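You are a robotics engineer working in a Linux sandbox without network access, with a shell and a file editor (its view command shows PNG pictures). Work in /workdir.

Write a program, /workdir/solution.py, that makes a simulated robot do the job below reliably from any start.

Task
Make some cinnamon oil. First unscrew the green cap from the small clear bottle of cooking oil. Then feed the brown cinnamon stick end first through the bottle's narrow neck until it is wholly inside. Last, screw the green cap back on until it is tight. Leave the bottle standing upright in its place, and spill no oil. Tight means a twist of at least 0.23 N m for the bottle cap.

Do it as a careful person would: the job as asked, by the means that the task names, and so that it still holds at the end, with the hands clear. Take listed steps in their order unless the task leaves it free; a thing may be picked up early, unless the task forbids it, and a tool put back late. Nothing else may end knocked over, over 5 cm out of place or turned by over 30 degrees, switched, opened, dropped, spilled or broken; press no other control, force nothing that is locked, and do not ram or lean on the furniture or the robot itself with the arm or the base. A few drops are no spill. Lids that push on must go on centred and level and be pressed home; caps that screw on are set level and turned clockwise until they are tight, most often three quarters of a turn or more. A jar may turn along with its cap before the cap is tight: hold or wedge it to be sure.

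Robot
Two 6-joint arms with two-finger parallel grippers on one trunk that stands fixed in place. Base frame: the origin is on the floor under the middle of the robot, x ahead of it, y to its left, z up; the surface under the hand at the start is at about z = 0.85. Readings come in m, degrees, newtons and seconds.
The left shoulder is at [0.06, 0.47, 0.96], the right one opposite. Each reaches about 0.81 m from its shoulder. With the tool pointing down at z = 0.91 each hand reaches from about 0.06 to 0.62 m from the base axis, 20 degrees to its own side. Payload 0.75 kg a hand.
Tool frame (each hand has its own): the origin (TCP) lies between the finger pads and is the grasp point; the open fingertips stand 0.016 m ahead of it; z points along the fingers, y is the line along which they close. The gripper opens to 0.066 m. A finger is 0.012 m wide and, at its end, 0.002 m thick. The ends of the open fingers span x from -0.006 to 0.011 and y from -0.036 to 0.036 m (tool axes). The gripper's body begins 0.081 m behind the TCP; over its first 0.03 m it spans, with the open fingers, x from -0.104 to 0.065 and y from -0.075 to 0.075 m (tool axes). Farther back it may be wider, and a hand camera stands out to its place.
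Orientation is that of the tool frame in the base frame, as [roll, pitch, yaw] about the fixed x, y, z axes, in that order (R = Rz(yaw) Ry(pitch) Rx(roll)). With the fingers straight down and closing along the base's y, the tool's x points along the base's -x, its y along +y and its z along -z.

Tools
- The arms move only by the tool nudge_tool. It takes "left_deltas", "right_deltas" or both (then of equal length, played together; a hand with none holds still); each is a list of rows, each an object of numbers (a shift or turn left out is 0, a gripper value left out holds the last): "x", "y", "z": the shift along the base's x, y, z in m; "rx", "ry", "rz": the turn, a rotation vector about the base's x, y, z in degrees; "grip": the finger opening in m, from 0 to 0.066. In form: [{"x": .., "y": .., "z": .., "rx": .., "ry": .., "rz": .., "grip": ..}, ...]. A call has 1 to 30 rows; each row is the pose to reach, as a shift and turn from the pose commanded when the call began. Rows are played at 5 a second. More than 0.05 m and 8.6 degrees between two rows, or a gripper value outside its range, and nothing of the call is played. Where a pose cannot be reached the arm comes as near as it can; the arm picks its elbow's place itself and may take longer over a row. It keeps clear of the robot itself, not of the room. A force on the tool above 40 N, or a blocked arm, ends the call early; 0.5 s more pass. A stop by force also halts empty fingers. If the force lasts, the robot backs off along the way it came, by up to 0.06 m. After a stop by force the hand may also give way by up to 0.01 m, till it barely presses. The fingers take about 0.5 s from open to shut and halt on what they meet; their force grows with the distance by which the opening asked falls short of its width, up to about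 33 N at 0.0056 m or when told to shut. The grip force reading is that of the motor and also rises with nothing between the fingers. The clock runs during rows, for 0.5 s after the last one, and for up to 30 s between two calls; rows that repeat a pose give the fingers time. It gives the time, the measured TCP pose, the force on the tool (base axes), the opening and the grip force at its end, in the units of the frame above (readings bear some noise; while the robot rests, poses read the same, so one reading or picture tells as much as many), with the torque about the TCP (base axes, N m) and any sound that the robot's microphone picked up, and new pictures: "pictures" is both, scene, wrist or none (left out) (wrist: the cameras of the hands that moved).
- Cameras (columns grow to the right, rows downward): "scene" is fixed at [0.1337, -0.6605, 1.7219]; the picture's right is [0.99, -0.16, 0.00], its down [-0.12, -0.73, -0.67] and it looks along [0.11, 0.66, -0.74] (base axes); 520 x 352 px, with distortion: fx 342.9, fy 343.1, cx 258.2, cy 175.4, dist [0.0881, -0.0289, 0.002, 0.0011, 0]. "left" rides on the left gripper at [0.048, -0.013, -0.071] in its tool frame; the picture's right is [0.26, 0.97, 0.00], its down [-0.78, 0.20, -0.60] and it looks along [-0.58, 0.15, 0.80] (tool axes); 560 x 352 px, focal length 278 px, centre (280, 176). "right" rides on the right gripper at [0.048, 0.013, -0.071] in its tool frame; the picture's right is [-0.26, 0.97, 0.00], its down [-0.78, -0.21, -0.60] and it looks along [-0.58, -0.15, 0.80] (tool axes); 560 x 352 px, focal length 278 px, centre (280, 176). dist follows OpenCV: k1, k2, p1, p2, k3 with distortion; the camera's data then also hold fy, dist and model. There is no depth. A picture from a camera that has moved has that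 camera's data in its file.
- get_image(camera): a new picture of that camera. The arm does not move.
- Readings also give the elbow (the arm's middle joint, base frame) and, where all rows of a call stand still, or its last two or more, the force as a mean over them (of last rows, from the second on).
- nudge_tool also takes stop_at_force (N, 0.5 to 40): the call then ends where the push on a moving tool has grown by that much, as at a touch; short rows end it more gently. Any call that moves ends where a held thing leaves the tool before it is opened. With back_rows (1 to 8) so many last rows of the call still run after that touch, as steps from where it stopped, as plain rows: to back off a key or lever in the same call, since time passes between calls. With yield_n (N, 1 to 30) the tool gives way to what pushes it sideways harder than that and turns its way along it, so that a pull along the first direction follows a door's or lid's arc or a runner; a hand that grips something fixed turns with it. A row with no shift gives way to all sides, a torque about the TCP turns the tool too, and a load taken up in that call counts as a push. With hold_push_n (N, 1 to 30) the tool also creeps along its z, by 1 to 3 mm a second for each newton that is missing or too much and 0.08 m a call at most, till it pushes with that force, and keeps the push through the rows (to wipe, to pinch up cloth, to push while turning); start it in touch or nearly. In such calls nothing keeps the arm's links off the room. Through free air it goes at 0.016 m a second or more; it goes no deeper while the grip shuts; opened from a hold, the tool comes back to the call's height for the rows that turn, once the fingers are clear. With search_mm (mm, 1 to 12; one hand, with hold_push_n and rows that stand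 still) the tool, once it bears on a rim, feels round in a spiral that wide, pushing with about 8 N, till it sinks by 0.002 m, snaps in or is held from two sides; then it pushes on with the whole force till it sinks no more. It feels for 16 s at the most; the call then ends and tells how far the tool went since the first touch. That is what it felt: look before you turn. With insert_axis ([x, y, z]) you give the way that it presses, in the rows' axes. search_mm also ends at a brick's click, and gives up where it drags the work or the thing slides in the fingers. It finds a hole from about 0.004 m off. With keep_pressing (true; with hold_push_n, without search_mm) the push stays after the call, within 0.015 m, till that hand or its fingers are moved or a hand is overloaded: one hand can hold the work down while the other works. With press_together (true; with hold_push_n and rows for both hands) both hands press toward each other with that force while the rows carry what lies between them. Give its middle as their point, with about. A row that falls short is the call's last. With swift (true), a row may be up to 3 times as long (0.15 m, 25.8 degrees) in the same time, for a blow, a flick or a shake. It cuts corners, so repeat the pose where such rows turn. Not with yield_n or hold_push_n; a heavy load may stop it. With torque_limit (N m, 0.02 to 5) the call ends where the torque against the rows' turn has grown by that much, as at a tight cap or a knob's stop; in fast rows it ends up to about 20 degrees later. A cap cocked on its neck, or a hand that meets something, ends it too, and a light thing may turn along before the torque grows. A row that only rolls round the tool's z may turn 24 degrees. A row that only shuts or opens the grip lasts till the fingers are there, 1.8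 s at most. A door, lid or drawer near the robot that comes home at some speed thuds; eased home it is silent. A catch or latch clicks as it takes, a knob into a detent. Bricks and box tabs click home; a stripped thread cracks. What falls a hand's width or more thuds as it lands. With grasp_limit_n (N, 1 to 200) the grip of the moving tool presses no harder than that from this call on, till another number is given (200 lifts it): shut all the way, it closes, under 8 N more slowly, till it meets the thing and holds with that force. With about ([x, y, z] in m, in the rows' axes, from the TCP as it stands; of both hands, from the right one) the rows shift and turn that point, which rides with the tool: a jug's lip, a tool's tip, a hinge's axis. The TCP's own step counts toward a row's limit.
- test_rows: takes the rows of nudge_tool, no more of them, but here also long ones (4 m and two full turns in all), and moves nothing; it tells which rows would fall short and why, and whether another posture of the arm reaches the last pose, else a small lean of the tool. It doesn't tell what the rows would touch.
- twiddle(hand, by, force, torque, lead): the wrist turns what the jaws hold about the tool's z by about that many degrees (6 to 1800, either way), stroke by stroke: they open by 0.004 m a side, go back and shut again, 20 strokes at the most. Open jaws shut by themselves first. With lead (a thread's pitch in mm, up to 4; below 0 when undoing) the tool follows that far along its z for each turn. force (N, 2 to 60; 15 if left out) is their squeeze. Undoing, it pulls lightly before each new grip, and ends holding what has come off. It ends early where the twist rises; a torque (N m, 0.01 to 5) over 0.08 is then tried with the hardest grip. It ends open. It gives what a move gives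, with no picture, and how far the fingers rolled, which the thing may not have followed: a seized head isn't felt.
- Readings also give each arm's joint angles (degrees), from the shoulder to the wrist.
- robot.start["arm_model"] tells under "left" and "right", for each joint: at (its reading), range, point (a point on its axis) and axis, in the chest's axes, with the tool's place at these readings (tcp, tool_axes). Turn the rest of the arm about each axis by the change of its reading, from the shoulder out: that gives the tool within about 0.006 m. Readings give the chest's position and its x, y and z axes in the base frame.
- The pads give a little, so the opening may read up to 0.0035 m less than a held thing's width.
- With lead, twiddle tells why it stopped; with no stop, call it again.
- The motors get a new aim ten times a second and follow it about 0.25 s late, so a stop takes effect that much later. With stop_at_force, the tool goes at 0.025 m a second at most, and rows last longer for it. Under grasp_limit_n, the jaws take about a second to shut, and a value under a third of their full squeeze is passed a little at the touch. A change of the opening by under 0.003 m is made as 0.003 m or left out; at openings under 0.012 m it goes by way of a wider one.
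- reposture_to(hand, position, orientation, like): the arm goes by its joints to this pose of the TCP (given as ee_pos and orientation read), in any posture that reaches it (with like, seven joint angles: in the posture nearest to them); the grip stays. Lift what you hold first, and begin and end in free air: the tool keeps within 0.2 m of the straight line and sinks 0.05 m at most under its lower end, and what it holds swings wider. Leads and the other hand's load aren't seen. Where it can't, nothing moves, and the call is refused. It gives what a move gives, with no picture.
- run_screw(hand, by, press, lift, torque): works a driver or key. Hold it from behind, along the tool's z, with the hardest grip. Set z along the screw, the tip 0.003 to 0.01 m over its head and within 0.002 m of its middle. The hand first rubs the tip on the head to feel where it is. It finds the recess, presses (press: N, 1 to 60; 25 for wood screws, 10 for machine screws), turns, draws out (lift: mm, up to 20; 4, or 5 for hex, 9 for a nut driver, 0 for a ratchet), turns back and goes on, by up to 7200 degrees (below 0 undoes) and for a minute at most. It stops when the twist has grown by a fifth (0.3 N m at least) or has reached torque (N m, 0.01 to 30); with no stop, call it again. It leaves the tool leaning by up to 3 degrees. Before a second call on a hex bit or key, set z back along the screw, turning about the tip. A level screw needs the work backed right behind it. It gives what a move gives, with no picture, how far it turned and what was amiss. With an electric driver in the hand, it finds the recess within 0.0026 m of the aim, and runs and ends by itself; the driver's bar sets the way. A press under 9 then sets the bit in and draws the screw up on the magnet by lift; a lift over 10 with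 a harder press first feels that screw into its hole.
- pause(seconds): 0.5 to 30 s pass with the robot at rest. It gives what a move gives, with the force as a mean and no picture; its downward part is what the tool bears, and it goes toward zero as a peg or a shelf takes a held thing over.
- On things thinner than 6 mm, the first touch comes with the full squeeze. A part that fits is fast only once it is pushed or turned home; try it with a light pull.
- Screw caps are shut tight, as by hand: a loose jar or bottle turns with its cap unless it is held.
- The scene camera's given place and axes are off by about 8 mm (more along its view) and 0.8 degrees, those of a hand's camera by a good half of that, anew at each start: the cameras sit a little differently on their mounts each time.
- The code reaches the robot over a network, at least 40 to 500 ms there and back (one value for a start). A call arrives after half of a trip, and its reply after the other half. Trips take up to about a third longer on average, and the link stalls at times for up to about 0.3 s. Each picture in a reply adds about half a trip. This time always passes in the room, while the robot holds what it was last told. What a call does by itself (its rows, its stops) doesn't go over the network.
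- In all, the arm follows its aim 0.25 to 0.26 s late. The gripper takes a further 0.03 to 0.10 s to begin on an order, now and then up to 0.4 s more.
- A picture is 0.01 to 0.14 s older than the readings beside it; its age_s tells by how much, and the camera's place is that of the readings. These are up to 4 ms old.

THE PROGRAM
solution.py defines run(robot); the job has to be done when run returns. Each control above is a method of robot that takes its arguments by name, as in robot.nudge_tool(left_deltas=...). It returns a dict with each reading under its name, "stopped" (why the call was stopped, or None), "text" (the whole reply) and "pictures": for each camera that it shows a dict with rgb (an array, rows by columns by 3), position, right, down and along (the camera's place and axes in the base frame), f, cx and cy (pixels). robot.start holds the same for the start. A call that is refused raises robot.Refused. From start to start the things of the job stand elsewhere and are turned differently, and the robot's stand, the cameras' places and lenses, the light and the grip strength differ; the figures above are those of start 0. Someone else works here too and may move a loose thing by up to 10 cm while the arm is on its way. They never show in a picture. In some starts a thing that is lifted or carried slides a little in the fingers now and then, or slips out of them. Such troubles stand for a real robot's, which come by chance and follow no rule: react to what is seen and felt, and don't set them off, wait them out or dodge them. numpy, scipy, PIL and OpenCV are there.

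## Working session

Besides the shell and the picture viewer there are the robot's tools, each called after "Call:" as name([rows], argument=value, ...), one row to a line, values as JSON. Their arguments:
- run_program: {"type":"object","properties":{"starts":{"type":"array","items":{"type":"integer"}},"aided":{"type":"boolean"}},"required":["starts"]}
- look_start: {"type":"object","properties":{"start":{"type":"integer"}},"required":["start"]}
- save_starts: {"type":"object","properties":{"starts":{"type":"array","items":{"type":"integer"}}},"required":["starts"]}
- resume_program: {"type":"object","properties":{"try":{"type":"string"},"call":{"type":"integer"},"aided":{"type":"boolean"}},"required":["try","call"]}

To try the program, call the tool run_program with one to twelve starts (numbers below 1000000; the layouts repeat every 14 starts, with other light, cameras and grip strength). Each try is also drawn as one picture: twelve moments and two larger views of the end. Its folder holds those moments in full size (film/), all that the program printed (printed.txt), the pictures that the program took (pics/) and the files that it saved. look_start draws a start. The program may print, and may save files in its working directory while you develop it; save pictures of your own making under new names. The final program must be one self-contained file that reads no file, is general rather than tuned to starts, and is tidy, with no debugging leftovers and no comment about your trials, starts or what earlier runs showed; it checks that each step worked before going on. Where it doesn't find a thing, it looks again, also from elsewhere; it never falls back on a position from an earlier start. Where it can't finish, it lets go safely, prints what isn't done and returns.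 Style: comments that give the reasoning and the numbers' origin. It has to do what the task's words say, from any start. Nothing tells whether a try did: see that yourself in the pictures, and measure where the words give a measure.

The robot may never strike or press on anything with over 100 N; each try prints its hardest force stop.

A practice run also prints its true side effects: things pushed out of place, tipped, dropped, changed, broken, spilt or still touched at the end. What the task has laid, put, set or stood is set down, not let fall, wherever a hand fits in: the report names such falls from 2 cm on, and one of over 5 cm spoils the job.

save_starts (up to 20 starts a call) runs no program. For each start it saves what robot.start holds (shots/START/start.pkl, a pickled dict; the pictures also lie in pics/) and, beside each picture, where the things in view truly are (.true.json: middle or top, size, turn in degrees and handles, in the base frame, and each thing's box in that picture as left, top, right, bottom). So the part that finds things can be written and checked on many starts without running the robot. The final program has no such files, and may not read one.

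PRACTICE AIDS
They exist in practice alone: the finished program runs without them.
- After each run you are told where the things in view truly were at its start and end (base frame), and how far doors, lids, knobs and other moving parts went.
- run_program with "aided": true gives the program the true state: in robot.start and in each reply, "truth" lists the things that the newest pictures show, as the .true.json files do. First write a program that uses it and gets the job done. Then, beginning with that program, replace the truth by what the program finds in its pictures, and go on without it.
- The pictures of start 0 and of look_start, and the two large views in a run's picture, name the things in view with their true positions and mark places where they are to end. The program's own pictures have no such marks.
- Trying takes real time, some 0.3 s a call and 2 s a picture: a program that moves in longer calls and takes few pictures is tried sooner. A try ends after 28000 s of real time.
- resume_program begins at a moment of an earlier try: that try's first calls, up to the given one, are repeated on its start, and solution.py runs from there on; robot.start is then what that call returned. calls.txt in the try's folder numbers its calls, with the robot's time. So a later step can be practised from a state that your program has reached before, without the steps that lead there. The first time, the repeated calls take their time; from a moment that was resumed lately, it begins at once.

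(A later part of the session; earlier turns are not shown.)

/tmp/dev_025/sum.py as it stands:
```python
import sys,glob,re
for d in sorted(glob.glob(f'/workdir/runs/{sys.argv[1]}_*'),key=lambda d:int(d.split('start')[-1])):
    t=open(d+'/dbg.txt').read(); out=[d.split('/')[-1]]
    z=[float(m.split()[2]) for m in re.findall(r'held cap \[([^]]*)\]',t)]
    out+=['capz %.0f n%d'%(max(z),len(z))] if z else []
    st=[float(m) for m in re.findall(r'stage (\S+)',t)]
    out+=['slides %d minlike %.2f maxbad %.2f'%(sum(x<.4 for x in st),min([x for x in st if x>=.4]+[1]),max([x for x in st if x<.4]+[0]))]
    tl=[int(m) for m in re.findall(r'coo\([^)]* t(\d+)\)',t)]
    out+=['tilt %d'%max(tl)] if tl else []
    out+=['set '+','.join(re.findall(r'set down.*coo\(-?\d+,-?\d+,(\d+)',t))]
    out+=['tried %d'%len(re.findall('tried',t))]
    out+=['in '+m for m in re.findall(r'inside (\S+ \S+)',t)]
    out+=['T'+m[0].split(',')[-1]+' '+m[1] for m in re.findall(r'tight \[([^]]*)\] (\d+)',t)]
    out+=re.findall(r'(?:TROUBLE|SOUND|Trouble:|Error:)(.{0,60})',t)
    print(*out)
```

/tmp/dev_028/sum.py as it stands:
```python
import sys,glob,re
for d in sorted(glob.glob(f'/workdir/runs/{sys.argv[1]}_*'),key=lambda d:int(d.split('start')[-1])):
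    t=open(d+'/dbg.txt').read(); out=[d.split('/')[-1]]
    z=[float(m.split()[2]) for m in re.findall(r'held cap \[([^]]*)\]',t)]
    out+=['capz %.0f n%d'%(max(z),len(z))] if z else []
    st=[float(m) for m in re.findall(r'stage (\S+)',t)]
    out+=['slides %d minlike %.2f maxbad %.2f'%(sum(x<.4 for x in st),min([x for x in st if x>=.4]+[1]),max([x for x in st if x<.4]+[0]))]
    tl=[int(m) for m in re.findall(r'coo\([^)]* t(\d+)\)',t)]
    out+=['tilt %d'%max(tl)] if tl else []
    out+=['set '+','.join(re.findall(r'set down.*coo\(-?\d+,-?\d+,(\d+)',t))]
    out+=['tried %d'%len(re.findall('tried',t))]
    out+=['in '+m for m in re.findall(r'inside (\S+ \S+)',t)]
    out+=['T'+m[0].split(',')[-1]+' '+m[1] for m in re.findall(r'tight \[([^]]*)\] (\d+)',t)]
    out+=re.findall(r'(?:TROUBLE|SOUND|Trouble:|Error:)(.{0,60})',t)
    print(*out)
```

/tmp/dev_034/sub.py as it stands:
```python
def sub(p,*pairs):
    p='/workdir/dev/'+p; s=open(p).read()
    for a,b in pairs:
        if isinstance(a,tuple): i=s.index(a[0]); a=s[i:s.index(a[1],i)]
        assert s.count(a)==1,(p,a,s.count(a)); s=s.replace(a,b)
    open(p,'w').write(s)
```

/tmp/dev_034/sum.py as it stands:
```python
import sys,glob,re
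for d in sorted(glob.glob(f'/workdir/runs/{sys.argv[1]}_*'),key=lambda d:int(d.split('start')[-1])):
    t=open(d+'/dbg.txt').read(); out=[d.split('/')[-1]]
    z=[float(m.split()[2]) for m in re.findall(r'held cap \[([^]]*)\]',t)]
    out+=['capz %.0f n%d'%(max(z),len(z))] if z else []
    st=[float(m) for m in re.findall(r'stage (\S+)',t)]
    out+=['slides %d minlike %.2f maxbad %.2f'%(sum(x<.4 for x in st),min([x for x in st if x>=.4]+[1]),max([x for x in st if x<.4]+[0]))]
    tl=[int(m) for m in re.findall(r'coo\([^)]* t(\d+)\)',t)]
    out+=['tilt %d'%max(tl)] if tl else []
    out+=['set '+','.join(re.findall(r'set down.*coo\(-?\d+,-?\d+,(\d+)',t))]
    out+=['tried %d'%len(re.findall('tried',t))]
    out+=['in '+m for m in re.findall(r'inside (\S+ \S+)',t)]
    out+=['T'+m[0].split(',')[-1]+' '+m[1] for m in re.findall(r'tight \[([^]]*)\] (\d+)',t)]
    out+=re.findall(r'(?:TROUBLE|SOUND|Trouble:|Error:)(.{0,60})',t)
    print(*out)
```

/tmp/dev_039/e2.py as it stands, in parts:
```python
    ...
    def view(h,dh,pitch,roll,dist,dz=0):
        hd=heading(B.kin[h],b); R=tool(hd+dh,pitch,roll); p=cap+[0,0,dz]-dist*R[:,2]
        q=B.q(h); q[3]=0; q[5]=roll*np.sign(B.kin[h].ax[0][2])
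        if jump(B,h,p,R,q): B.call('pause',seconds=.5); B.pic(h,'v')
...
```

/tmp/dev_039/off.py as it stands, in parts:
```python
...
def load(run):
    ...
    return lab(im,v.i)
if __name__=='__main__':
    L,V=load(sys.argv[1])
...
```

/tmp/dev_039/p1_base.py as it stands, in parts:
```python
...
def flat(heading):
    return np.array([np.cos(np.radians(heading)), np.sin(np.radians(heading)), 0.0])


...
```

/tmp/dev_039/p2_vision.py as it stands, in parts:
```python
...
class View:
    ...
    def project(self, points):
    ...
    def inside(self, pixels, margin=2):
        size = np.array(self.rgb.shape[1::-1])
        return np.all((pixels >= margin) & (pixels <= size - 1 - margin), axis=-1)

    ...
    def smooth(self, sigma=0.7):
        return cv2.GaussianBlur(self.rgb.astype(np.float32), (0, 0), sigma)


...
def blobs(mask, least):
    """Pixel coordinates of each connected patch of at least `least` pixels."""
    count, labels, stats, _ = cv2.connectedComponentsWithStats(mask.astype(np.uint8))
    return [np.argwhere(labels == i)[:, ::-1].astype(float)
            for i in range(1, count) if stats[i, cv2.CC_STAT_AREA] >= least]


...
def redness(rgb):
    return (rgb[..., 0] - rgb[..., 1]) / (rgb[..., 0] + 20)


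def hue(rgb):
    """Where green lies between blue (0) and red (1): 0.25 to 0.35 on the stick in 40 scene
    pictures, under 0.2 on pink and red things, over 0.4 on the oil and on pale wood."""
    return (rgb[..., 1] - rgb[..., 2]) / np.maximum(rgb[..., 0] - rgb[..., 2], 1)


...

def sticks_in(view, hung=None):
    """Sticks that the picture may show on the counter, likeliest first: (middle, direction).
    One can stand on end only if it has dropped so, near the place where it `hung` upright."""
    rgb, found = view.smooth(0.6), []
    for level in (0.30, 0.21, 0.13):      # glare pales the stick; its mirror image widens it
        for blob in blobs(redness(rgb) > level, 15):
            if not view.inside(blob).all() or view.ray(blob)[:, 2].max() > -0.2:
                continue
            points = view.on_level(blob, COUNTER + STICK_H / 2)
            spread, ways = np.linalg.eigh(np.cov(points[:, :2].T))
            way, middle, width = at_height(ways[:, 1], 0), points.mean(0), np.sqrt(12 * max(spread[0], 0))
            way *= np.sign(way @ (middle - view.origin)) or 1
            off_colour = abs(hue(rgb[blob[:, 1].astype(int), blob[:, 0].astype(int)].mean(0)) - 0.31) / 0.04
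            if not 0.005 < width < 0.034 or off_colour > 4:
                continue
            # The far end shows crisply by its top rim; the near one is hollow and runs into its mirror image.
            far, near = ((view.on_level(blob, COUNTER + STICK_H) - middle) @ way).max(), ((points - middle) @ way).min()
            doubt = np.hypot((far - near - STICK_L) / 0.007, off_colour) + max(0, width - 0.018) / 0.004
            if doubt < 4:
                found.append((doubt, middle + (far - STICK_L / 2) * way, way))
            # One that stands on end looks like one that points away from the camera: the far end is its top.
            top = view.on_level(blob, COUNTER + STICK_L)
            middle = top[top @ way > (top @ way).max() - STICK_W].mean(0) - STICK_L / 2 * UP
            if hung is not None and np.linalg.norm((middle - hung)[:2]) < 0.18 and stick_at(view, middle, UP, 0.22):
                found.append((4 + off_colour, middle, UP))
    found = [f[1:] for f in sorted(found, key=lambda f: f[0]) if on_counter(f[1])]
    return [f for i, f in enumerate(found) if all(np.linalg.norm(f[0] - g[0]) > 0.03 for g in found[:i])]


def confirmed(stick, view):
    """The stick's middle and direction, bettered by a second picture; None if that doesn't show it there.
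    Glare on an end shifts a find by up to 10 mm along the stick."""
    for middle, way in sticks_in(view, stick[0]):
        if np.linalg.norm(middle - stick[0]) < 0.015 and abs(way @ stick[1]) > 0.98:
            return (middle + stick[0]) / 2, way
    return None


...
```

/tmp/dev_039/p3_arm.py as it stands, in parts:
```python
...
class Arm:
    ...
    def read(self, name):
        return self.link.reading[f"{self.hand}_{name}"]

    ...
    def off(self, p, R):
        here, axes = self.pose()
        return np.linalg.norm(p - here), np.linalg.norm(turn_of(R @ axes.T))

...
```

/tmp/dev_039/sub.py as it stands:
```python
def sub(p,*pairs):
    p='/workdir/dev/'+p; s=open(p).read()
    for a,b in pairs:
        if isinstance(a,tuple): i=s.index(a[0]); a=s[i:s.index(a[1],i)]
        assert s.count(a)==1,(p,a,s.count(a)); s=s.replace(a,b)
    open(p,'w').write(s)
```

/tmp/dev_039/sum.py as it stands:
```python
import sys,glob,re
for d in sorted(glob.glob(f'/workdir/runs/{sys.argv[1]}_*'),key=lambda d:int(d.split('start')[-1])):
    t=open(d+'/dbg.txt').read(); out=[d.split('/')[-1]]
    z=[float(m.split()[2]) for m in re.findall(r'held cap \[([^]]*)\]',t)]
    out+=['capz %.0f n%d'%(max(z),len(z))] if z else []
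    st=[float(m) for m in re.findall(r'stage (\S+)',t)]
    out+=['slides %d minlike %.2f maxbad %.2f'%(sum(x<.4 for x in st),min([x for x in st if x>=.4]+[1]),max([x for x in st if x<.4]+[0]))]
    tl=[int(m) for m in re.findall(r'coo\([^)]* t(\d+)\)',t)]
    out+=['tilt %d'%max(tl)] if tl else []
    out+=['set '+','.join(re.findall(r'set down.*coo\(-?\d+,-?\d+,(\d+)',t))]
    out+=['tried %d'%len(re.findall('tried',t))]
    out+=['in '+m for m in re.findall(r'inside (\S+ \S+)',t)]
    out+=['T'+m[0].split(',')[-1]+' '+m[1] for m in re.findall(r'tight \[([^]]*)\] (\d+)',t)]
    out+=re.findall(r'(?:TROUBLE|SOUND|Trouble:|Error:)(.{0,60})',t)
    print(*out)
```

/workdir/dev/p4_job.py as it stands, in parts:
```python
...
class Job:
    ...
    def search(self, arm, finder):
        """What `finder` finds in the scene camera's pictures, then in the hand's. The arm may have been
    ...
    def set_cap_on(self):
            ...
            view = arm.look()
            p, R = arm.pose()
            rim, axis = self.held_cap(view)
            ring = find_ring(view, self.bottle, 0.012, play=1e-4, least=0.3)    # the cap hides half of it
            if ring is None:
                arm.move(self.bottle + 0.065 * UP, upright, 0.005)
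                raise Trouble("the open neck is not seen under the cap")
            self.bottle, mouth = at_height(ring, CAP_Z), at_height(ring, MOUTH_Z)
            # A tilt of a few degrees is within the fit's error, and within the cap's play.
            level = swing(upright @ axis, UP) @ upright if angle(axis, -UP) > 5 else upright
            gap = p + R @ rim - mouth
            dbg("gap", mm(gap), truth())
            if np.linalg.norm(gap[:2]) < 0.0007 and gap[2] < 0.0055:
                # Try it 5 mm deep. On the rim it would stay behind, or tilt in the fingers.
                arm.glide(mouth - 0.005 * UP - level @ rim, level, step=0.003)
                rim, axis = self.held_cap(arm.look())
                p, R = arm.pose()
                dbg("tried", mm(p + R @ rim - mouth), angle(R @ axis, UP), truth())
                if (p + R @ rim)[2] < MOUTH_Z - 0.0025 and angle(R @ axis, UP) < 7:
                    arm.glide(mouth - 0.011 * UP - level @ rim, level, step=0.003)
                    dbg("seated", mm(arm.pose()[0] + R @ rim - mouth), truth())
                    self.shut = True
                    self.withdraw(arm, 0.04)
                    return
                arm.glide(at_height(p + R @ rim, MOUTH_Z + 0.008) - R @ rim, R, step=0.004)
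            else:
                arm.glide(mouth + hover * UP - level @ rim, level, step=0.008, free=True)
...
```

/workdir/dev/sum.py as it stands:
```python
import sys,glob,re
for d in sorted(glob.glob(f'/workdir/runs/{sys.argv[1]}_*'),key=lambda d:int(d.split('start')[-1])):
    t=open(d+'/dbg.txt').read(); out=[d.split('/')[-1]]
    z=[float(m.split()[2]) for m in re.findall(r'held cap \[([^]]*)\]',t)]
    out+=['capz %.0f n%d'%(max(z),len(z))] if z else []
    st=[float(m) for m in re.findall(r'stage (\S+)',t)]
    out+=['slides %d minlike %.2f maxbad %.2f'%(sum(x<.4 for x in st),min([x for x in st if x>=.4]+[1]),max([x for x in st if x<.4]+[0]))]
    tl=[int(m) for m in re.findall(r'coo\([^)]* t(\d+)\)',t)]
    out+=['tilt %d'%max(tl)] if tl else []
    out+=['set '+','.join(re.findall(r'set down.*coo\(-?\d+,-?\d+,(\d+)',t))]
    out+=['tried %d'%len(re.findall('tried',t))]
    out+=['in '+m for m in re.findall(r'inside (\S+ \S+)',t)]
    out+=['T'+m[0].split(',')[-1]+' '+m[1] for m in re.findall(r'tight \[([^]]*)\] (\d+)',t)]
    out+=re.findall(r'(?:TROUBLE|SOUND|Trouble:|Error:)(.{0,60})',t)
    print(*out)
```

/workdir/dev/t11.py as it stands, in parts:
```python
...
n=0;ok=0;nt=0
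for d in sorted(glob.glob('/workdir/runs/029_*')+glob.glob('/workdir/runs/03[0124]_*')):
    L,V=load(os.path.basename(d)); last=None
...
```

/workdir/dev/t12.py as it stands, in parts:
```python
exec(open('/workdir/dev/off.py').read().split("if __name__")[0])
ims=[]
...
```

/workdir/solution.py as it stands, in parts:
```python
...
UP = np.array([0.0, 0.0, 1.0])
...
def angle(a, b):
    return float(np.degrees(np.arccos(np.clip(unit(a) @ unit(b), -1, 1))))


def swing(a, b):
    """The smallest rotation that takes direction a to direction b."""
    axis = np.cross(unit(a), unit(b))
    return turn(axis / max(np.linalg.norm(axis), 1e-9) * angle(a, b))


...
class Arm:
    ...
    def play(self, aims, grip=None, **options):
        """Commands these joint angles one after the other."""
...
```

View /workdir/dev/m.png

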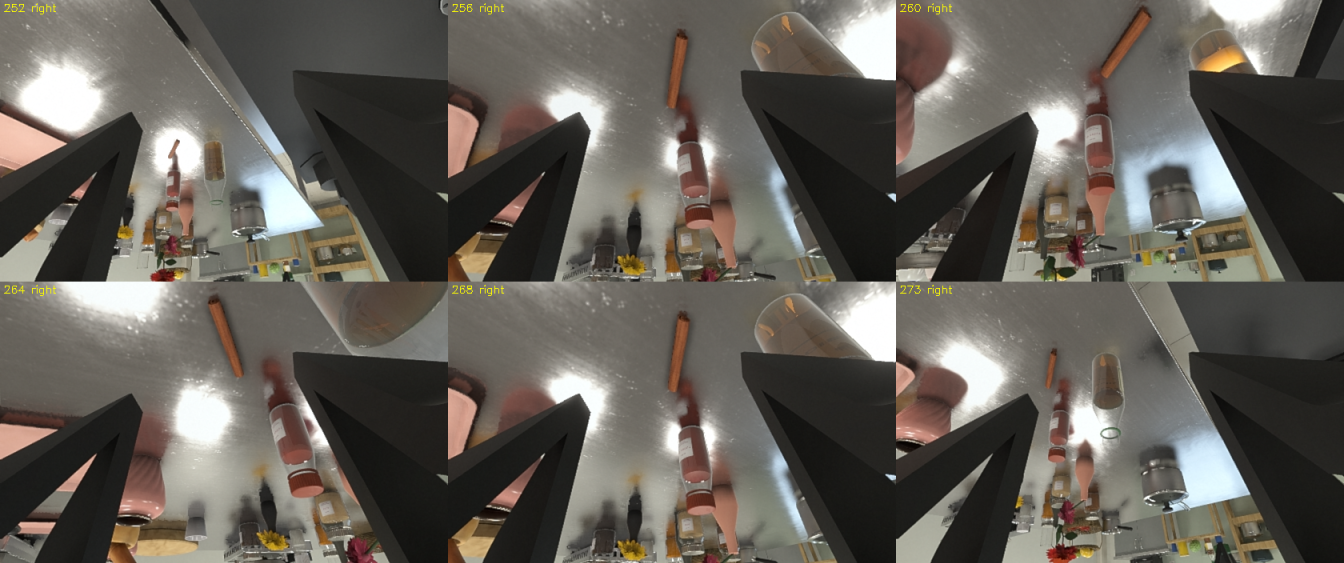

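```bash
cd /workdir/dev; cat > t13.py <<'EOF'
exec(open('/workdir/dev/off.py').read().split("if __name__")[0])
def dbg(*a): pass
import inspect,re
src=open('p2_vision.py').read(); src=src[src.index('def sticks_in'):src.index('def confirmed')]
variants={'base':src}
for g in (0.15,0.19,0.22):
    variants[f'gate{g}']=src.replace('blobs(redness(rgb) > level, 15)',f'blobs((redness(rgb) > level) & (hue(view.smooth(1.2)) > {g}), 15)')
F={}
for n,s in variants.items():
    ns=dict(globals()); exec(s,ns); F[n]=ns['sticks_in']
from collections import defaultdict
from multiprocessing import Pool
def one(d):
    out=[]
    L,V=load(os.path.basename(d))
    for k,v in V.items():
        if k<0 or v.name=='left': continue
        st=[x for x in (L[k][2].get('truth') or []) if 'cinn' in x['name']]
        if not st or abs(st[0]['centre'][2]-.856)>.002: continue
        c=np.array(st[0]['centre']); w=flat(st[0]['yaw'])
        if v.name=='right' and not (v.kw and v.kw['R'][2,2]<-.7 and v.kw['p'][2]>.9 and v.inside(v.project(c),40)): continue
        for n,f in F.items():
            S=f(v); tol=0.025 if v.name=='right' else .05
            hit=[i for i,(m,ww) in enumerate(S) if np.linalg.norm(m-c)<tol and abs(ww@w)>.97]
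            out.append((v.name,n,bool(hit),bool(hit) and hit[0]==0,len(S)-len(hit),os.path.basename(d),k,(S[hit[0]][0]-c)@w if hit else np.nan))
    return out
with Pool(6) as P: R=sum(P.map(one,sorted(glob.glob('/workdir/runs/03[0-9]_*')+glob.glob('/workdir/runs/029_*'))),[])
for cam in ('scene','right'):
    for n in F:
        r=[x for x in R if x[0]==cam and x[1]==n]
        print(cam,n,len(r),'hit',sum(x[2] for x in r),'first',sum(x[3] for x in r),'false',sum(x[4] for x in r))
b={(x[5],x[6]):x for x in R if x[1]=='base' and x[0]=='right'}
for n in F:
    r=[x for x in R if x[1]==n and x[0]=='right']
    print(n,'gained',[(x[5],x[6]) for x in r if x[2] and not b[x[5],x[6]][2]][:8],'lost',[(x[5],x[6]) for x in r if not x[2] and b[x[5],x[6]][2]][:8], 'shifted',[(x[5],x[6],round(1e3*(x[7]-b[x[5],x[6]][7]))) for x in r if abs(x[7]-b[x[5],x[6]][7])>.003][:10])
EOF
nproc; time python3 t13.py
```

```text
2
scene base 425 hit 361 first 361 false 7
scene gate0.15 425 hit 361 first 361 false 28
scene gate0.19 425 hit 360 first 356 false 60
scene gate0.22 425 hit 350 first 350 false 35
right base 634 hit 490 first 490 false 150
right gate0.15 634 hit 492 first 492 false 200
right gate0.19 634 hit 493 first 492 false 255
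right gate0.22 634 hit 489 first 486 false 265
base gained [] lost [] shifted []
gate0.15 gained [('034_start62', 432), ('039_start80', 268), ('039_start80', 277)] lost [('031_start39', 1160)] shifted [('039_start79', 15, -14)]
gate0.19 gained [('034_start62', 361), ('034_start62', 375), ('034_start62', 418), ('034_start62', 432), ('034_start62', 489), ('039_start80', 239), ('039_start80', 247), ('039_start80', 256)] lost [('031_start39', 1160), ('031_start39', 1228), ('031_start39', 1296), ('031_start39', 1366), ('031_start39', 1436), ('031_start39', 1508), ('039_start79', 15)] shifted [('031_start39', 374, -3), ('031_start39', 1219, -3), ('039_start80', 260, -13), ('039_start80', 281, -12)]
gate0.22 gained [('034_start62', 357), ('034_start62', 361), ('034_start62', 375), ('034_start62', 414), ('034_start62', 418), ('034_start62', 432), ('034_start62', 475), ('034_start62', 489)] lost [('031_start39', 1151), ('031_start39', 1160), ('031_start39', 1219), ('031_start39', 1228), ('031_start39', 1287), ('031_start39', 1296), ('031_start39', 1357), ('031_start39', 1366)] shifted [('031_start39', 292, -10), ('031_start39', 374, -10), ('031_start39', 444, -7), ('031_start39', 498, -3), ('031_start39', 530, -3), ('031_start39', 589, -7), ('031_start39', 646, -6), ('031_start39', 707, -3), ('031_start39', 733, -3), ('031_start39', 761, -4)]
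real	1m1.068s
user	1m42.008s
sys	0m8.864s
```

```bash
cd /workdir; for r in 029 030 031 032 034 035 036 037 039; do python3 dev/sum.py $r; done | awk '{n=substr($4,2)+0; if (n>=11) print}' | sed 's/slides.*tried/tried/; s/ in [0-9. ]*//g' | cut -c1-220; for r in 029 030 031 032 034 035 036 037 039; do python3 dev/sum.py $r; done | awk '{print substr($4,2)+0}' | sort -n | uniq -c | tr '\n' ';'
```

```text
029_start38 capz 5 n31 tried 4T 0.44 274  the cap does not go over the neck coo(332,120,939 y180 t0) 
029_start43 capz 6 n11 tried 2T 0.57 270
030_start54 capz 6 n12 tried 2T 0.77 273
031_start43 capz 7 n11 tried 2in 0.0 0.0in 0.0 0.0T 0.57 270  heard: thud  test drop coo(343,114,939 y157 t0) cin(345,4,856 y115 t123)  the cinnamon stick could not be picked up coo(343,114,939 y  the cinnamon stick coul
032_start39 capz 12 n13 tried 2in 0.0 0.0T 0.91 273  heard: thud  test drop coo(328,123,939 y34 t0) cin(296,139,892 y30 t90)   the cinnamon stick was not found within reach coo(441,-31,9
034_start7 capz 12 n12 tried 3T 0.81 273
034_start57 capz 12 n15 tried 3T 0.82 273
034_start62 capz 8 n41 tried 6in 0.0 0.0in 0.0 0.0 T 0.75 273  heard: thud  stoppedrow 4 (right hand): the held thing left the tool  the cinnamon stick was not found within reach coo(447,-49,9  the cinnamon stick was not
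034_start65 capz 11 n27 tried 2T 0.77 273  the open neck is not seen under the cap coo(340,117,939 y-3
034_start66 capz 5 n12 tried 2T 0.62 288
035_start39 capz 9 n15 tried 2in 0.18 0.0 T 0.78 273  heard: thud  test drop coo(329,123,939 y36 t0) cin(244,27,856 y-74 t57) 
036_start45 capz 7 n12 tried 2in 0.3 0.0 T 0.81 273  heard: thud  test drop coo(336,120,939 y97 t0) cin(349,81,892 y-109 t90)
036_start62 capz 13 n13 tried 4in 0.0 0.0in 0.0 0.0 T 0.76 273  heard: thud, thud, thud  test drop coo(341,111,939 y169 t0) cin(658,99,6 y144 t123)   the cinnamon stick was not found within reach coo(455,-158,  the cinna
037_start73 capz 10 n23 tried 4 T 0.53 270  heard: thud
039_start81 capz 7 n11 tried 2T 0.86 273
      3 0;     25 4;     12 5;      5 6;      6 7;      3 8;      3 9;      3 10;      3 11;      4 12;      2 13;      2 15;      1 23;      1 27;      1 31;      1 41;
```

```bash
cd /workdir; for d in 029_start38 034_start62 034_start65; do echo == $d; sed -n '/screw_on/,/seated/p' runs/$d/dbg.txt | grep "held cap\|gap\|tried\|TROUBLE" | python3 -c "
import sys,re
h=''
for l in sys.stdin:
    if 'held cap' in l: h=l.split('held cap')[1].strip(); continue
    c=re.search(r'coo\((-?\d+),(-?\d+),\d+ y-?\d+ t(\d+)',l); b=re.search(r'bot\((-?\d+),(-?\d+),(\d+) y-?\d+ t(\d+)',l)
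    tr='true %d %d %d tilt %s/%s'%(int(b[1])-int(c[1]),int(b[2])-int(c[2]),int(b[3])-1036,b[4],c[3]) if b and c else ''
    print(re.sub(r'(\d\.\d)\d+',r'\1',l.split('coo(')[0].split('] ',1)[1]).strip()[:50],'|',tr,'|',h)
" | head -34; done
```

```text
== 029_start38
gap [-1.1  3.3 46.8] | true 0 3 47 tilt 1/0 | [0.6 0.4 5. ] [ 2.3 -0.9] 0.9
gap [ 1.1 -2.   8.6] | true 2 -2 9 tilt 1/0 | [0.5 0.4 5. ] [ 1.4 -1. ] 0.84
gap [-0.5 -1.2  1.9] | true 0 -1 2 tilt 1/0 | [0.5 0.5 5.1] [ 1.8 -1.5] 0.85
gap [1.2 2.5 4.8] | true 2 2 5 tilt 1/0 | [0.6 0.4 5.2] [ 3.2 -0.8] 0.9
gap [0.4 1.  5.4] | true 1 1 6 tilt 1/0 | [0.5 0.4 5.2] [ 2.6 -1. ] 0.81
gap [-0.  -0.7  3.7] | true 0 -1 4 tilt 1/0 | [0.5 0.5 5.1] [ 2.2 -1.2] 0.83
gap [ 0.8 -0.6  4. ] | true 1 -1 4 tilt 1/0 | [0.5 0.4 5.1] [ 2.4 -0.9] 0.83
gap [-0.2 -0.1  4.1] | true 0 0 4 tilt 1/0 | [0.5 0.4 5.1] [ 2. -1.] 0.85
tried [-1.  -1.7 -1.3] 1.0 | true -1 -1 -1 tilt 1/0 | [0.5 0.4 5.1] [ 1.2 -1.1] 0.81
gap [-1.  -2.   6.8] | true -1 -2 7 tilt 1/0 | [0.6 0.4 5.1] [ 2.2 -1.2] 0.88
gap [-1.7 -0.3  4.5] | true -1 -1 5 tilt 1/0 | [0.6 0.4 5.1] [ 2.7 -1.2] 0.85
gap [0.  0.8 5.5] | true 1 0 6 tilt 1/0 | [0.5 0.4 5.1] [ 2.9 -1.2] 0.84
gap [-0.6 -1.   5.3] | true 0 -1 5 tilt 1/0 | [0.6 0.5 5.1] [ 2.2 -1.3] 0.88
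gap [-1.3 -0.1  1.6] | true -1 0 2 tilt 1/0 | [0.6 0.4 5. ] [ 2.2 -0.9] 0.86
gap [-1.1  0.4  2.6] | true -1 0 3 tilt 1/0 | [0.5 0.4 5.1] [ 1.9 -0.9] 0.85
gap [-0.1  0.8  4.2] | true 0 0 5 tilt 1/0 | [0.5 0.4 5.1] [ 2.8 -1.1] 0.83
gap [-0.4 -0.3  3.2] | true 0 -1 4 tilt 1/0 | [0.6 0.5 5.2] [ 3.  -1.6] 0.91
tried [ 0.4 -1.4 -0.2] 1.7 | true 1 -1 0 tilt 1/0 | [0.6 0.5 5.1] [ 1.9 -1.4] 0.82
gap [ 0.3 -1.6  9. ] | true 1 -2 9 tilt 1/0 | [0.6 0.4 5.1] [ 2.  -1.1] 0.86
gap [ 0.5 -0.7  6.4] | true 1 -1 7 tilt 1/0 | [0.5 0.4 5.1] [ 1.9 -0.7] 0.86
gap [-1.3  1.4  2.1] | true -1 1 2 tilt 1/0 | [0.5 0.4 5.1] [ 2.  -0.7] 0.89
gap [-0.9  0.7  3.3] | true -1 1 4 tilt 1/0 | [0.5 0.5 5.2] [ 2.5 -1.6] 0.91
gap [-0.3 -0.3  4.7] | true 0 0 5 tilt 1/0 | [0.5 0.5 5.1] [ 2.2 -1.2] 0.88
tried [ 1.2 -2.  -0.3] 2.7 | true 2 -1 0 tilt 1/0 | [0.6 0.5 5.2] [ 2.9 -1.8] 0.78
gap [ 1.3 -2.4 10.1] | true 2 -3 10 tilt 1/0 | [0.6 0.4 5. ] [ 1.9 -1.2] 0.83
gap [ 0.3 -1.5  5.9] | true 1 -2 6 tilt 1/0 | [0.6 0.5 5.1] [ 2.  -1.3] 0.86
gap [0.7 0.2 2.8] | true 1 0 3 tilt 1/0 | [0.5 0.4 5.2] [ 2.7 -0.6] 0.82
TROUBLE the cap does not go over the neck | true 0 -1 6 tilt 1/0 | [0.5 0.4 5.2] [ 2.7 -0.6] 0.82
gap [-0.2  3.1 46.7] | true 0 2 47 tilt 1/0 | [0.6 0.4 5.1] [ 2.8 -0.9] 0.86
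gap [ 1.6 -2.2  7.6] | true 2 -3 8 tilt 1/0 | [0.6 0.5 5.2] [ 2.9 -1.8] 0.84
gap [ 0.6 -0.1  2.4] | true 1 -1 3 tilt 1/0 | [0.5 0.5 5.2] [ 2.9 -1.3] 0.82
tried [-0.4  0.3 -4.8] 2.7 | true 0 0 -4 tilt 1/0 | [0.6 0.4 5.1] [ 2.5 -1.2] 0.8
== 034_start62
gap [ 1.2  2.3 43.9] | true 2 3 44 tilt 1/0 | [-0.4  0.4  8.2] [ 1.5 -0.3] 0.94
gap [ 0.1 -1.2  7.7] | true 0 -1 8 tilt 1/0 | [-0.4  0.4  8.2] [ 1.3 -0.7] 0.93
gap [ 1.2 -0.9  2.6] | true 2 -1 3 tilt 1/0 | [-0.5  0.4  8.3] [ 2.2 -1. ] 0.85
gap [-1.   0.1  4.8] | true -1 1 5 tilt 1/0 | [-0.5  0.4  8.3] [ 1.8 -1.3] 0.86
gap [0.5 0.  3.7] | true 1 1 4 tilt 1/0 | [-0.5  0.4  8.3] [ 1.6 -0.9] 0.89
tried [-0.1  0.4 -1.3] 1.5 | true 0 1 -1 tilt 2/0 | [-0.5  0.4  8.3] [ 1.8 -0.8] 0.89
gap [-0.8  1.4  9.3] | true -1 2 9 tilt 1/0 | [-0.5  0.4  8.3] [ 1.7 -0.7] 0.93
gap [-0.5  1.6  6.2] | true 0 2 6 tilt 1/0 | [-0.4  0.4  8.3] [ 2.5 -1.2] 0.94
gap [-0.7 -0.6  3.3] | true -1 0 3 tilt 1/0 | [-0.4  0.4  8.2] [ 1.5 -0.8] 0.86
gap [-0.2 -0.1  4.4] | true 0 0 5 tilt 1/0 | [-0.5  0.5  8.3] [ 1.8 -0.7] 0.86
tried [ 1.2 -0.8  0.4] 1.5 | true 1 0 0 tilt 2/0 | [-0.4  0.4  8.2] [ 1.8 -1. ] 0.88
gap [ 1.5 -1.4  6.4] | true 2 -1 7 tilt 2/0 | [-0.4  0.5  8.3] [ 2.3 -1.4] 0.86
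gap [ 1.2 -0.1  6.3] | true 2 0 7 tilt 1/0 | [-0.5  0.5  8.4] [ 3.7 -1.3] 0.89
gap [-0.5  1.1 -0.1] | true 0 1 0 tilt 1/0 | [-0.5  0.4  8.3] [ 1.3 -0.7] 0.88
gap [-0.6 -0.2  3.5] | true 0 0 4 tilt 1/0 | [-0.4  0.4  8.3] [ 2.4 -1.3] 0.89
tried [ 1.9 -0.6  0.8] 1.2 | true 2 0 1 tilt 2/0 | [-0.5  0.4  8.2] [ 1.5 -0.9] 0.89
gap [ 1.6 -0.5  7.4] | true 2 0 7 tilt 2/0 | [-0.5  0.4  8.3] [ 1.5 -1. ] 0.88
gap [0.3 0.7 6. ] | true 1 1 6 tilt 1/0 | [-0.4  0.4  8.2] [ 2.  -0.9] 0.91
gap [0.2 0.2 6.7] | true 0 1 7 tilt 1/0 | [-0.4  0.4  8.2] [ 0.9 -0.3] 0.89
gap [ 1.  -0.9  6.3] | true 2 0 7 tilt 1/0 | [-0.5  0.4  8.3] [ 1.8 -0.8] 0.91
gap [-1.3  0.3  0.1] | true -1 0 0 tilt 1/0 | [-0.4  0.4  8.2] [ 1.6 -1. ] 0.86
gap [-2.2 -0.6  5.6] | true -2 0 6 tilt 1/0 | [-0.3  0.4  8.2] [ 2.3 -1.1] 0.94
gap [ 0.4 -0.3  8.4] | true 1 0 8 tilt 1/0 | [-0.3  0.4  8.1] [ 2.  -0.6] 0.91
gap [-0.4 -1.1  2.6] | true 0 -1 3 tilt 1/0 | [-0.4  0.4  8.3] [ 2.8 -1.6] 0.9
gap [ 0.2 -1.1  1.8] | true 1 -1 2 tilt 1/0 | [-0.5  0.4  8.3] [ 1.3 -0.6] 0.86
gap [ 1.6 -1.   5.9] | true 2 0 6 tilt 1/0 | [-0.5  0.4  8.3] [ 1.7 -0.3] 0.85
gap [ 1.1 -0.3  3.2] | true 2 0 3 tilt 1/0 | [-0.5  0.4  8.3] [ 1.9 -0.7] 0.88
TROUBLE the cap does not go over the neck | true 0 2 4 tilt 1/0 | [-0.5  0.4  8.3] [ 1.9 -0.7] 0.88
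gap [ 0.   3.7 44.5] | true 1 4 44 tilt 1/0 | [-0.4  0.4  8.2] [ 1.7 -0.1] 0.95
gap [ 0.4 -1.5  7.6] | true 1 -1 8 tilt 1/0 | [-0.5  0.4  8.3] [ 2.4 -1.1] 0.88
gap [ 1.1 -0.3  2.5] | true 1 0 3 tilt 1/0 | [-0.5  0.4  8.3] [ 1.5 -0.5] 0.86
gap [0.3 0.4 3.8] | true 1 1 4 tilt 1/0 | [-0.4  0.4  8.3] [ 2.9 -1.6] 0.89
tried [ 1.6  0.3 -0.1] 0.6 | true 2 1 0 tilt 2/0 | [-0.6  0.5  8.3] [ 0.7 -0.8] 0.86
gap [0.8 1.8 4.4] | true 2 2 5 tilt 1/0 | [-0.4  0.4  8.3] [ 2.5 -1. ] 0.93
== 034_start65
gap [-0.4  3.3 42.6] | true 0 3 43 tilt 1/0 | [ 0.3  0.4 10.3] [ 5.8 -2. ] 0.95
gap [ 2.8 -1.8  9.9] | true 3 0 10 tilt 7/0 | [-0.1  0.5 10.3] [-3.6 -1.8] 0.91
gap [-0.1  1.1  4.6] | true 0 1 5 tilt 1/0 | [ 0.2  0.5 10.3] [ 4.  -1.9] 0.92
gap [-1.  -1.2  3.2] | true -1 -1 4 tilt 1/0 | [ 0.3  0.5 10.4] [ 5.8 -2.5] 0.93
gap [ 0.7 -0.4  2.8] | true 0 1 3 tilt 7/0 | [-0.1  0.6 10.4] [-3.1 -1.3] 0.89
gap [-0.2  1.8  4.7] | true 0 2 5 tilt 1/0 | [ 0.4  0.4 10.3] [ 5.5 -2.5] 0.94
gap [0.1 0.6 6.4] | true -1 2 6 tilt 7/0 | [ 0.3  0.5 10.1] [-2.1 -1.7] 0.91
gap [-0.8  0.1  4.6] | true 0 0 5 tilt 1/0 | [ 0.2  0.5 10.5] [ 5.1 -2.2] 0.91
gap [ 1.  -1.   4.1] | true 1 1 4 tilt 6/0 | [-0.   0.5 10.3] [-3.7 -0.7] 0.9
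gap [-0.4  0.8  4.3] | true 0 1 5 tilt 1/0 | [ 0.3  0.5 10.5] [ 6.7 -2.8] 0.93
gap [ 0.9 -0.8  3.1] | true 0 0 3 tilt 8/0 | [-0.   0.5 10.4] [-3.8 -0.6] 0.89
gap [-1.7  0.8  3.8] | true -1 1 4 tilt 1/0 | [ 0.5  0.5 10.4] [ 6.6 -2.9] 0.93
gap [-0.9 -1.6  3.6] | true -2 0 4 tilt 7/0 | [-0.1  0.6 10.6] [-3.3 -0.9] 0.93
gap [-0.3 -0.1  5.5] | true 0 0 6 tilt 1/0 | [ 0.4  0.5 10.4] [ 6.2 -2.4] 0.92
tried [ 0.8 -1.3 -5.1] 7.1 | true 0 1 -5 tilt 7/0 | [0.8 0.4 9.9] [-0.9 -1. ] 0.76
gap [2.  0.4 5.5] | true 1 2 6 tilt 7/0 | [-0.1  0.5 10.4] [-3.4 -1.2] 0.88
gap [0.1 2.1 4. ] | true 1 2 4 tilt 1/0 | [ 0.3  0.5 10.5] [ 6.6 -2.8] 0.93
gap [0.3 0.7 4.9] | true -1 3 5 tilt 8/0 | [ 0.   0.5 10.4] [-3.1 -1.2] 0.92
gap [-0.2  0.6  6.9] | true 0 1 7 tilt 1/0 | [ 0.5  0.4 10.3] [ 5.8 -2.7] 0.9
TROUBLE the open neck is not seen under the cap | true 0 0 41 tilt 1/0 | [-0.2  0.6 10.6] [-3.2 -1.1] 0.82
gap [ 1.8  1.  39.5] | true 2 1 40 tilt 1/0 | [ 0.2  0.5 10.6] [ 4.3 -1.2] 0.94
gap [ 1.4 -1.   6.6] | true 2 -1 7 tilt 0/0 | [ 0.2  0.5 10.6] [ 4.7 -2. ] 0.91
gap [ 0.2 -0.9  2.8] | true 0 0 3 tilt 5/0 | [-0.1  0.5 10.5] [-2.8 -1.7] 0.89
gap [-1.2  1.4  4.4] | true -1 2 5 tilt 1/0 | [ 0.5  0.4 10.4] [ 5.9 -2.4] 0.94
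gap [ 0.  -0.5  8.4] | true -1 1 9 tilt 7/0 | [ 0.3  0.5 10.3] [-2.  -1.4] 0.91
gap [0.4 0.5 3.6] | true 1 1 4 tilt 1/0 | [ 0.3  0.5 10.6] [ 5.2 -2.2] 0.91
tried [-0.3 -1.2 -6.7] 5.0 | true -1 1 -7 tilt 6/0 | [ 0.6  0.5 10.2] [-0.  -2.3] 0.7
```

```bash
cd /workdir; python3 - <<'EOF'
import glob,re,numpy as np
rows=[]
for f in sorted(glob.glob('runs/0[23]*/dbg.txt')):
    h=None; first=True
    for l in open(f):
        m=re.search(r'held cap \[([^]]*)\] \[([^]]*)\]',l)
        if m: h=(float(m[1].split()[2]),np.hypot(*map(float,m[2].split())))
        g=re.search(r'gap \[([^]]*)\]',l); b=re.search(r'bot\(.* t(\d+)\)',l)
        if g and b and h and float(g[1].split()[2])>30: rows.append((h[1],int(b[1]),h[0],f.split('/')[1]))
print(len(rows)); 
for r in sorted(rows)[-12:]: print(np.round(r[:3],1),r[3])
print([r for r in rows if r[1]>=3])
EOF
```

```text
111
[3.6 0.  7.5] 030_start50
[3.6 1.  4.5] 039_start76
[3.9 0.  5.8] 036_start50
[3.9 1.  7.3] 029_start39
[4.  0.  9.6] 037_start74
[ 4.5  1.  10.6] 034_start65
[4.6 1.  6.1] 024_start26
[4.6 0.  9. ] 038_start74
[5.1 1.  6.1] 024_start26
[ 6.1  1.  10.3] 034_start65
[ 44.4 129.   13.6] 026_start9
[ 45.2 128.   15.7] 026_start1
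[(np.float64(45.20276540212999), 128, 15.7, '026_start1'), (np.float64(44.40720662234904), 129, 13.6, '026_start9'), (np.float64(2.195449840010015), 4, 12.5, '034_start57')]
```

```bash
cd /workdir/dev; cat > /tmp/e.py <<'EOF'
import sys; sys.path.insert(0,'/workdir/dev')
from sub import sub
sub('p4_job.py',
('''            # A tilt of a few degrees is within the fit's error, and within the cap's play.
            level = swing(upright @ axis, UP) @ upright if angle(axis, -UP) > 5 else upright''',
'''            # Glints on the cap can feign a tilt of up to 7 degrees; only a greater one is real.
            level = swing(upright @ axis, UP) @ upright if angle(axis, -UP) > 8 else upright'''),
('angle(R @ axis, UP) < 7:','angle(R @ axis, UP) < 9:'))
EOF
python3 /tmp/e.py
cat > head.txt <<'EOF'
"""Cinnamon oil: unscrew the bottle's cap, feed the stick in through the neck, screw the cap on tight.

The neck leaves the stick 4 mm of play and the cap 1 mm, while the readings and the cameras' mounts are
off by more than that. So each hand's camera is first calibrated on its own fingers, each arm on the
standing cap, and every fine move is steered by pictures.

The right hand carries the bottle to a spot that both hands reach well, and holds it while the left one
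unscrews the cap. The left hand keeps the cap, and its camera guides the stick that the right hand lowers
into the neck. Then it sets the cap on and turns it until the twist has built up, and the right hand
stands the bottle back where it was.

Lengths are in metres, angles in degrees, places in the base frame unless said otherwise.
"""
EOF
cat > clean.py <<'EOF'
import glob,re,sys
s=open('/workdir/dev/head.txt').read()+''.join(open(f).read() for f in sorted(glob.glob('/workdir/dev/p[0-9]_*.py')))
s=''.join(l for l in s.splitlines(True) if not re.match(r'\s*(dbg|keep|mark)\(',l))
out=sys.argv[1] if len(sys.argv)>1 else '/workdir/solution.py'
open(out,'w').write(s); compile(s,out,'exec')
print(len(s.splitlines()),'lines; over 120:',sum(len(l)>120 for l in s.splitlines()))
EOF
python3 clean.py /tmp/clean.py; awk 'length>120{print FILENAME":"FNR": "$0}' p[1-4]_*.py | grep -v "dbg(\|keep("; python3 -m pyflakes /tmp/clean.py 2>&1 | head; grep -n "truth\|_tb\|mm(" /tmp/clean.py
```

```text
1547 lines; over 120: 23
p2_vision.py:176:             parts.append((wall + np.outer(np.linspace(-0.4, 0.4, 8) * CAP_H, axis), np.tile(axis, (8, 1)), np.zeros(8, bool)))
p2_vision.py:203:         x = least_squares(lambda x: np.r_[softened(gaps(x) * used, reach / 4), x[:3] / 0.05, x[3:], (centre + x[:3] - start)[2] / play],
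p2_vision.py:255:     rests = [(UP, COUNTER + CAP_H / 2), (UP, STAND + CAP_H / 2)] + [(flat(h), COUNTER + CAP_R) for h in range(0, 180, 15)]
p2_vision.py:329:         fit = least_squares(lambda d: np.r_[softened(gaps(d) * used, 0.7), d / 0.05, (centre[2] + d[2] - RING_Z) / play],
p2_vision.py:350:     """Whether most of the stick's expected middle line, give or take half its width, is brown and browner than what is beside it."""
p2_vision.py:352:     aside = np.array([-1.4, -0.5, -0.25, 0, 0.25, 0.5, 1.4])[:, None] * STICK_W * unit(np.cross(middle - view.origin, way))
p2_vision.py:427:     (one, rise), (other, fall) = (find_edges(-image, line + side * half * normal, side * normals, 4) for side in (1, -1))
p2_vision.py:440:     shoulder, neck = (sample(red, view.project(at_height(bottle, RING_Z) + sideways + np.linspace(*heights, 10)[:, None] * UP))
p3_arm.py:7: BODY = np.array([[x, y, z] for x in np.linspace(-0.104, 0.07, 6) for y in np.linspace(-0.075, 0.075, 5) for z in (-0.081, -0.13)]
p3_arm.py:95:         return min((q for q in found if q is not None), key=lambda q: abs(q[3]) + 0.1 * abs(q[5]) + 50 * (q[4] < 0), default=None)
p3_arm.py:116:         return np.array(self.read("ee_pos")), Rotation.from_euler("xyz", self.read("orientation"), degrees=True).as_matrix()
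p3_arm.py:165:             count = int(max(np.linalg.norm(p - p0) / 0.045, np.linalg.norm(turn_of(R @ R0.T)) / 8.3)) + 1   # a row's limits
p3_arm.py:200:             self.learnt = np.where([ways[-1] < -STILL, ways[-1] > STILL], np.clip(aims[-1] - q - self.band(q), -1.6, 1.6), self.learnt)
p4_job.py:14: STUB = 0.018                            # and this much of it stands out behind them, so that a small slide does not lose it
p4_job.py:47:         self.cap_depth = CAP_DEPTH  # how far beyond the left TCP the held cap's middle was last seen; None if it's held askew
p4_job.py:163:         caps = [cap for cap in caps_in(view) if abs(cap[2] - CAP_Z) < 0.04 and np.linalg.norm((cap - near)[:2]) < within]
p4_job.py:246:         """Goes down in small steps till the hand stays behind because the bottle stands; gives how far above the counter."""
p4_job.py:386:         """Sets the cap level on the neck and lets it go. It has about 1 mm of play there, so the hand's camera steers it by
p4_job.py:527:         guesses, self.stick_seen = chain(self.stick_seen, self.search(self.right, lambda view: sticks_in(view, self.hung))), []
p4_job.py:561:                 yield cost + 0.3 * angle(flat(heading), flat(heading_of(free) + skew)), p, R, lean, free if back else None
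p4_job.py:626:         """The held stick as the left camera sees it, in the right hand's frame: the eye, the normal of the plane through the
p4_job.py:627:         stick's middle line, and the ray to its end. The ring places the camera, so that all is relative to the mouth."""
p4_job.py:679:         """Hangs the stick over the mouth, looks at it from two sides till it hangs where it is thought to, and lets it in."""
python3.13: No module named pyflakes
```

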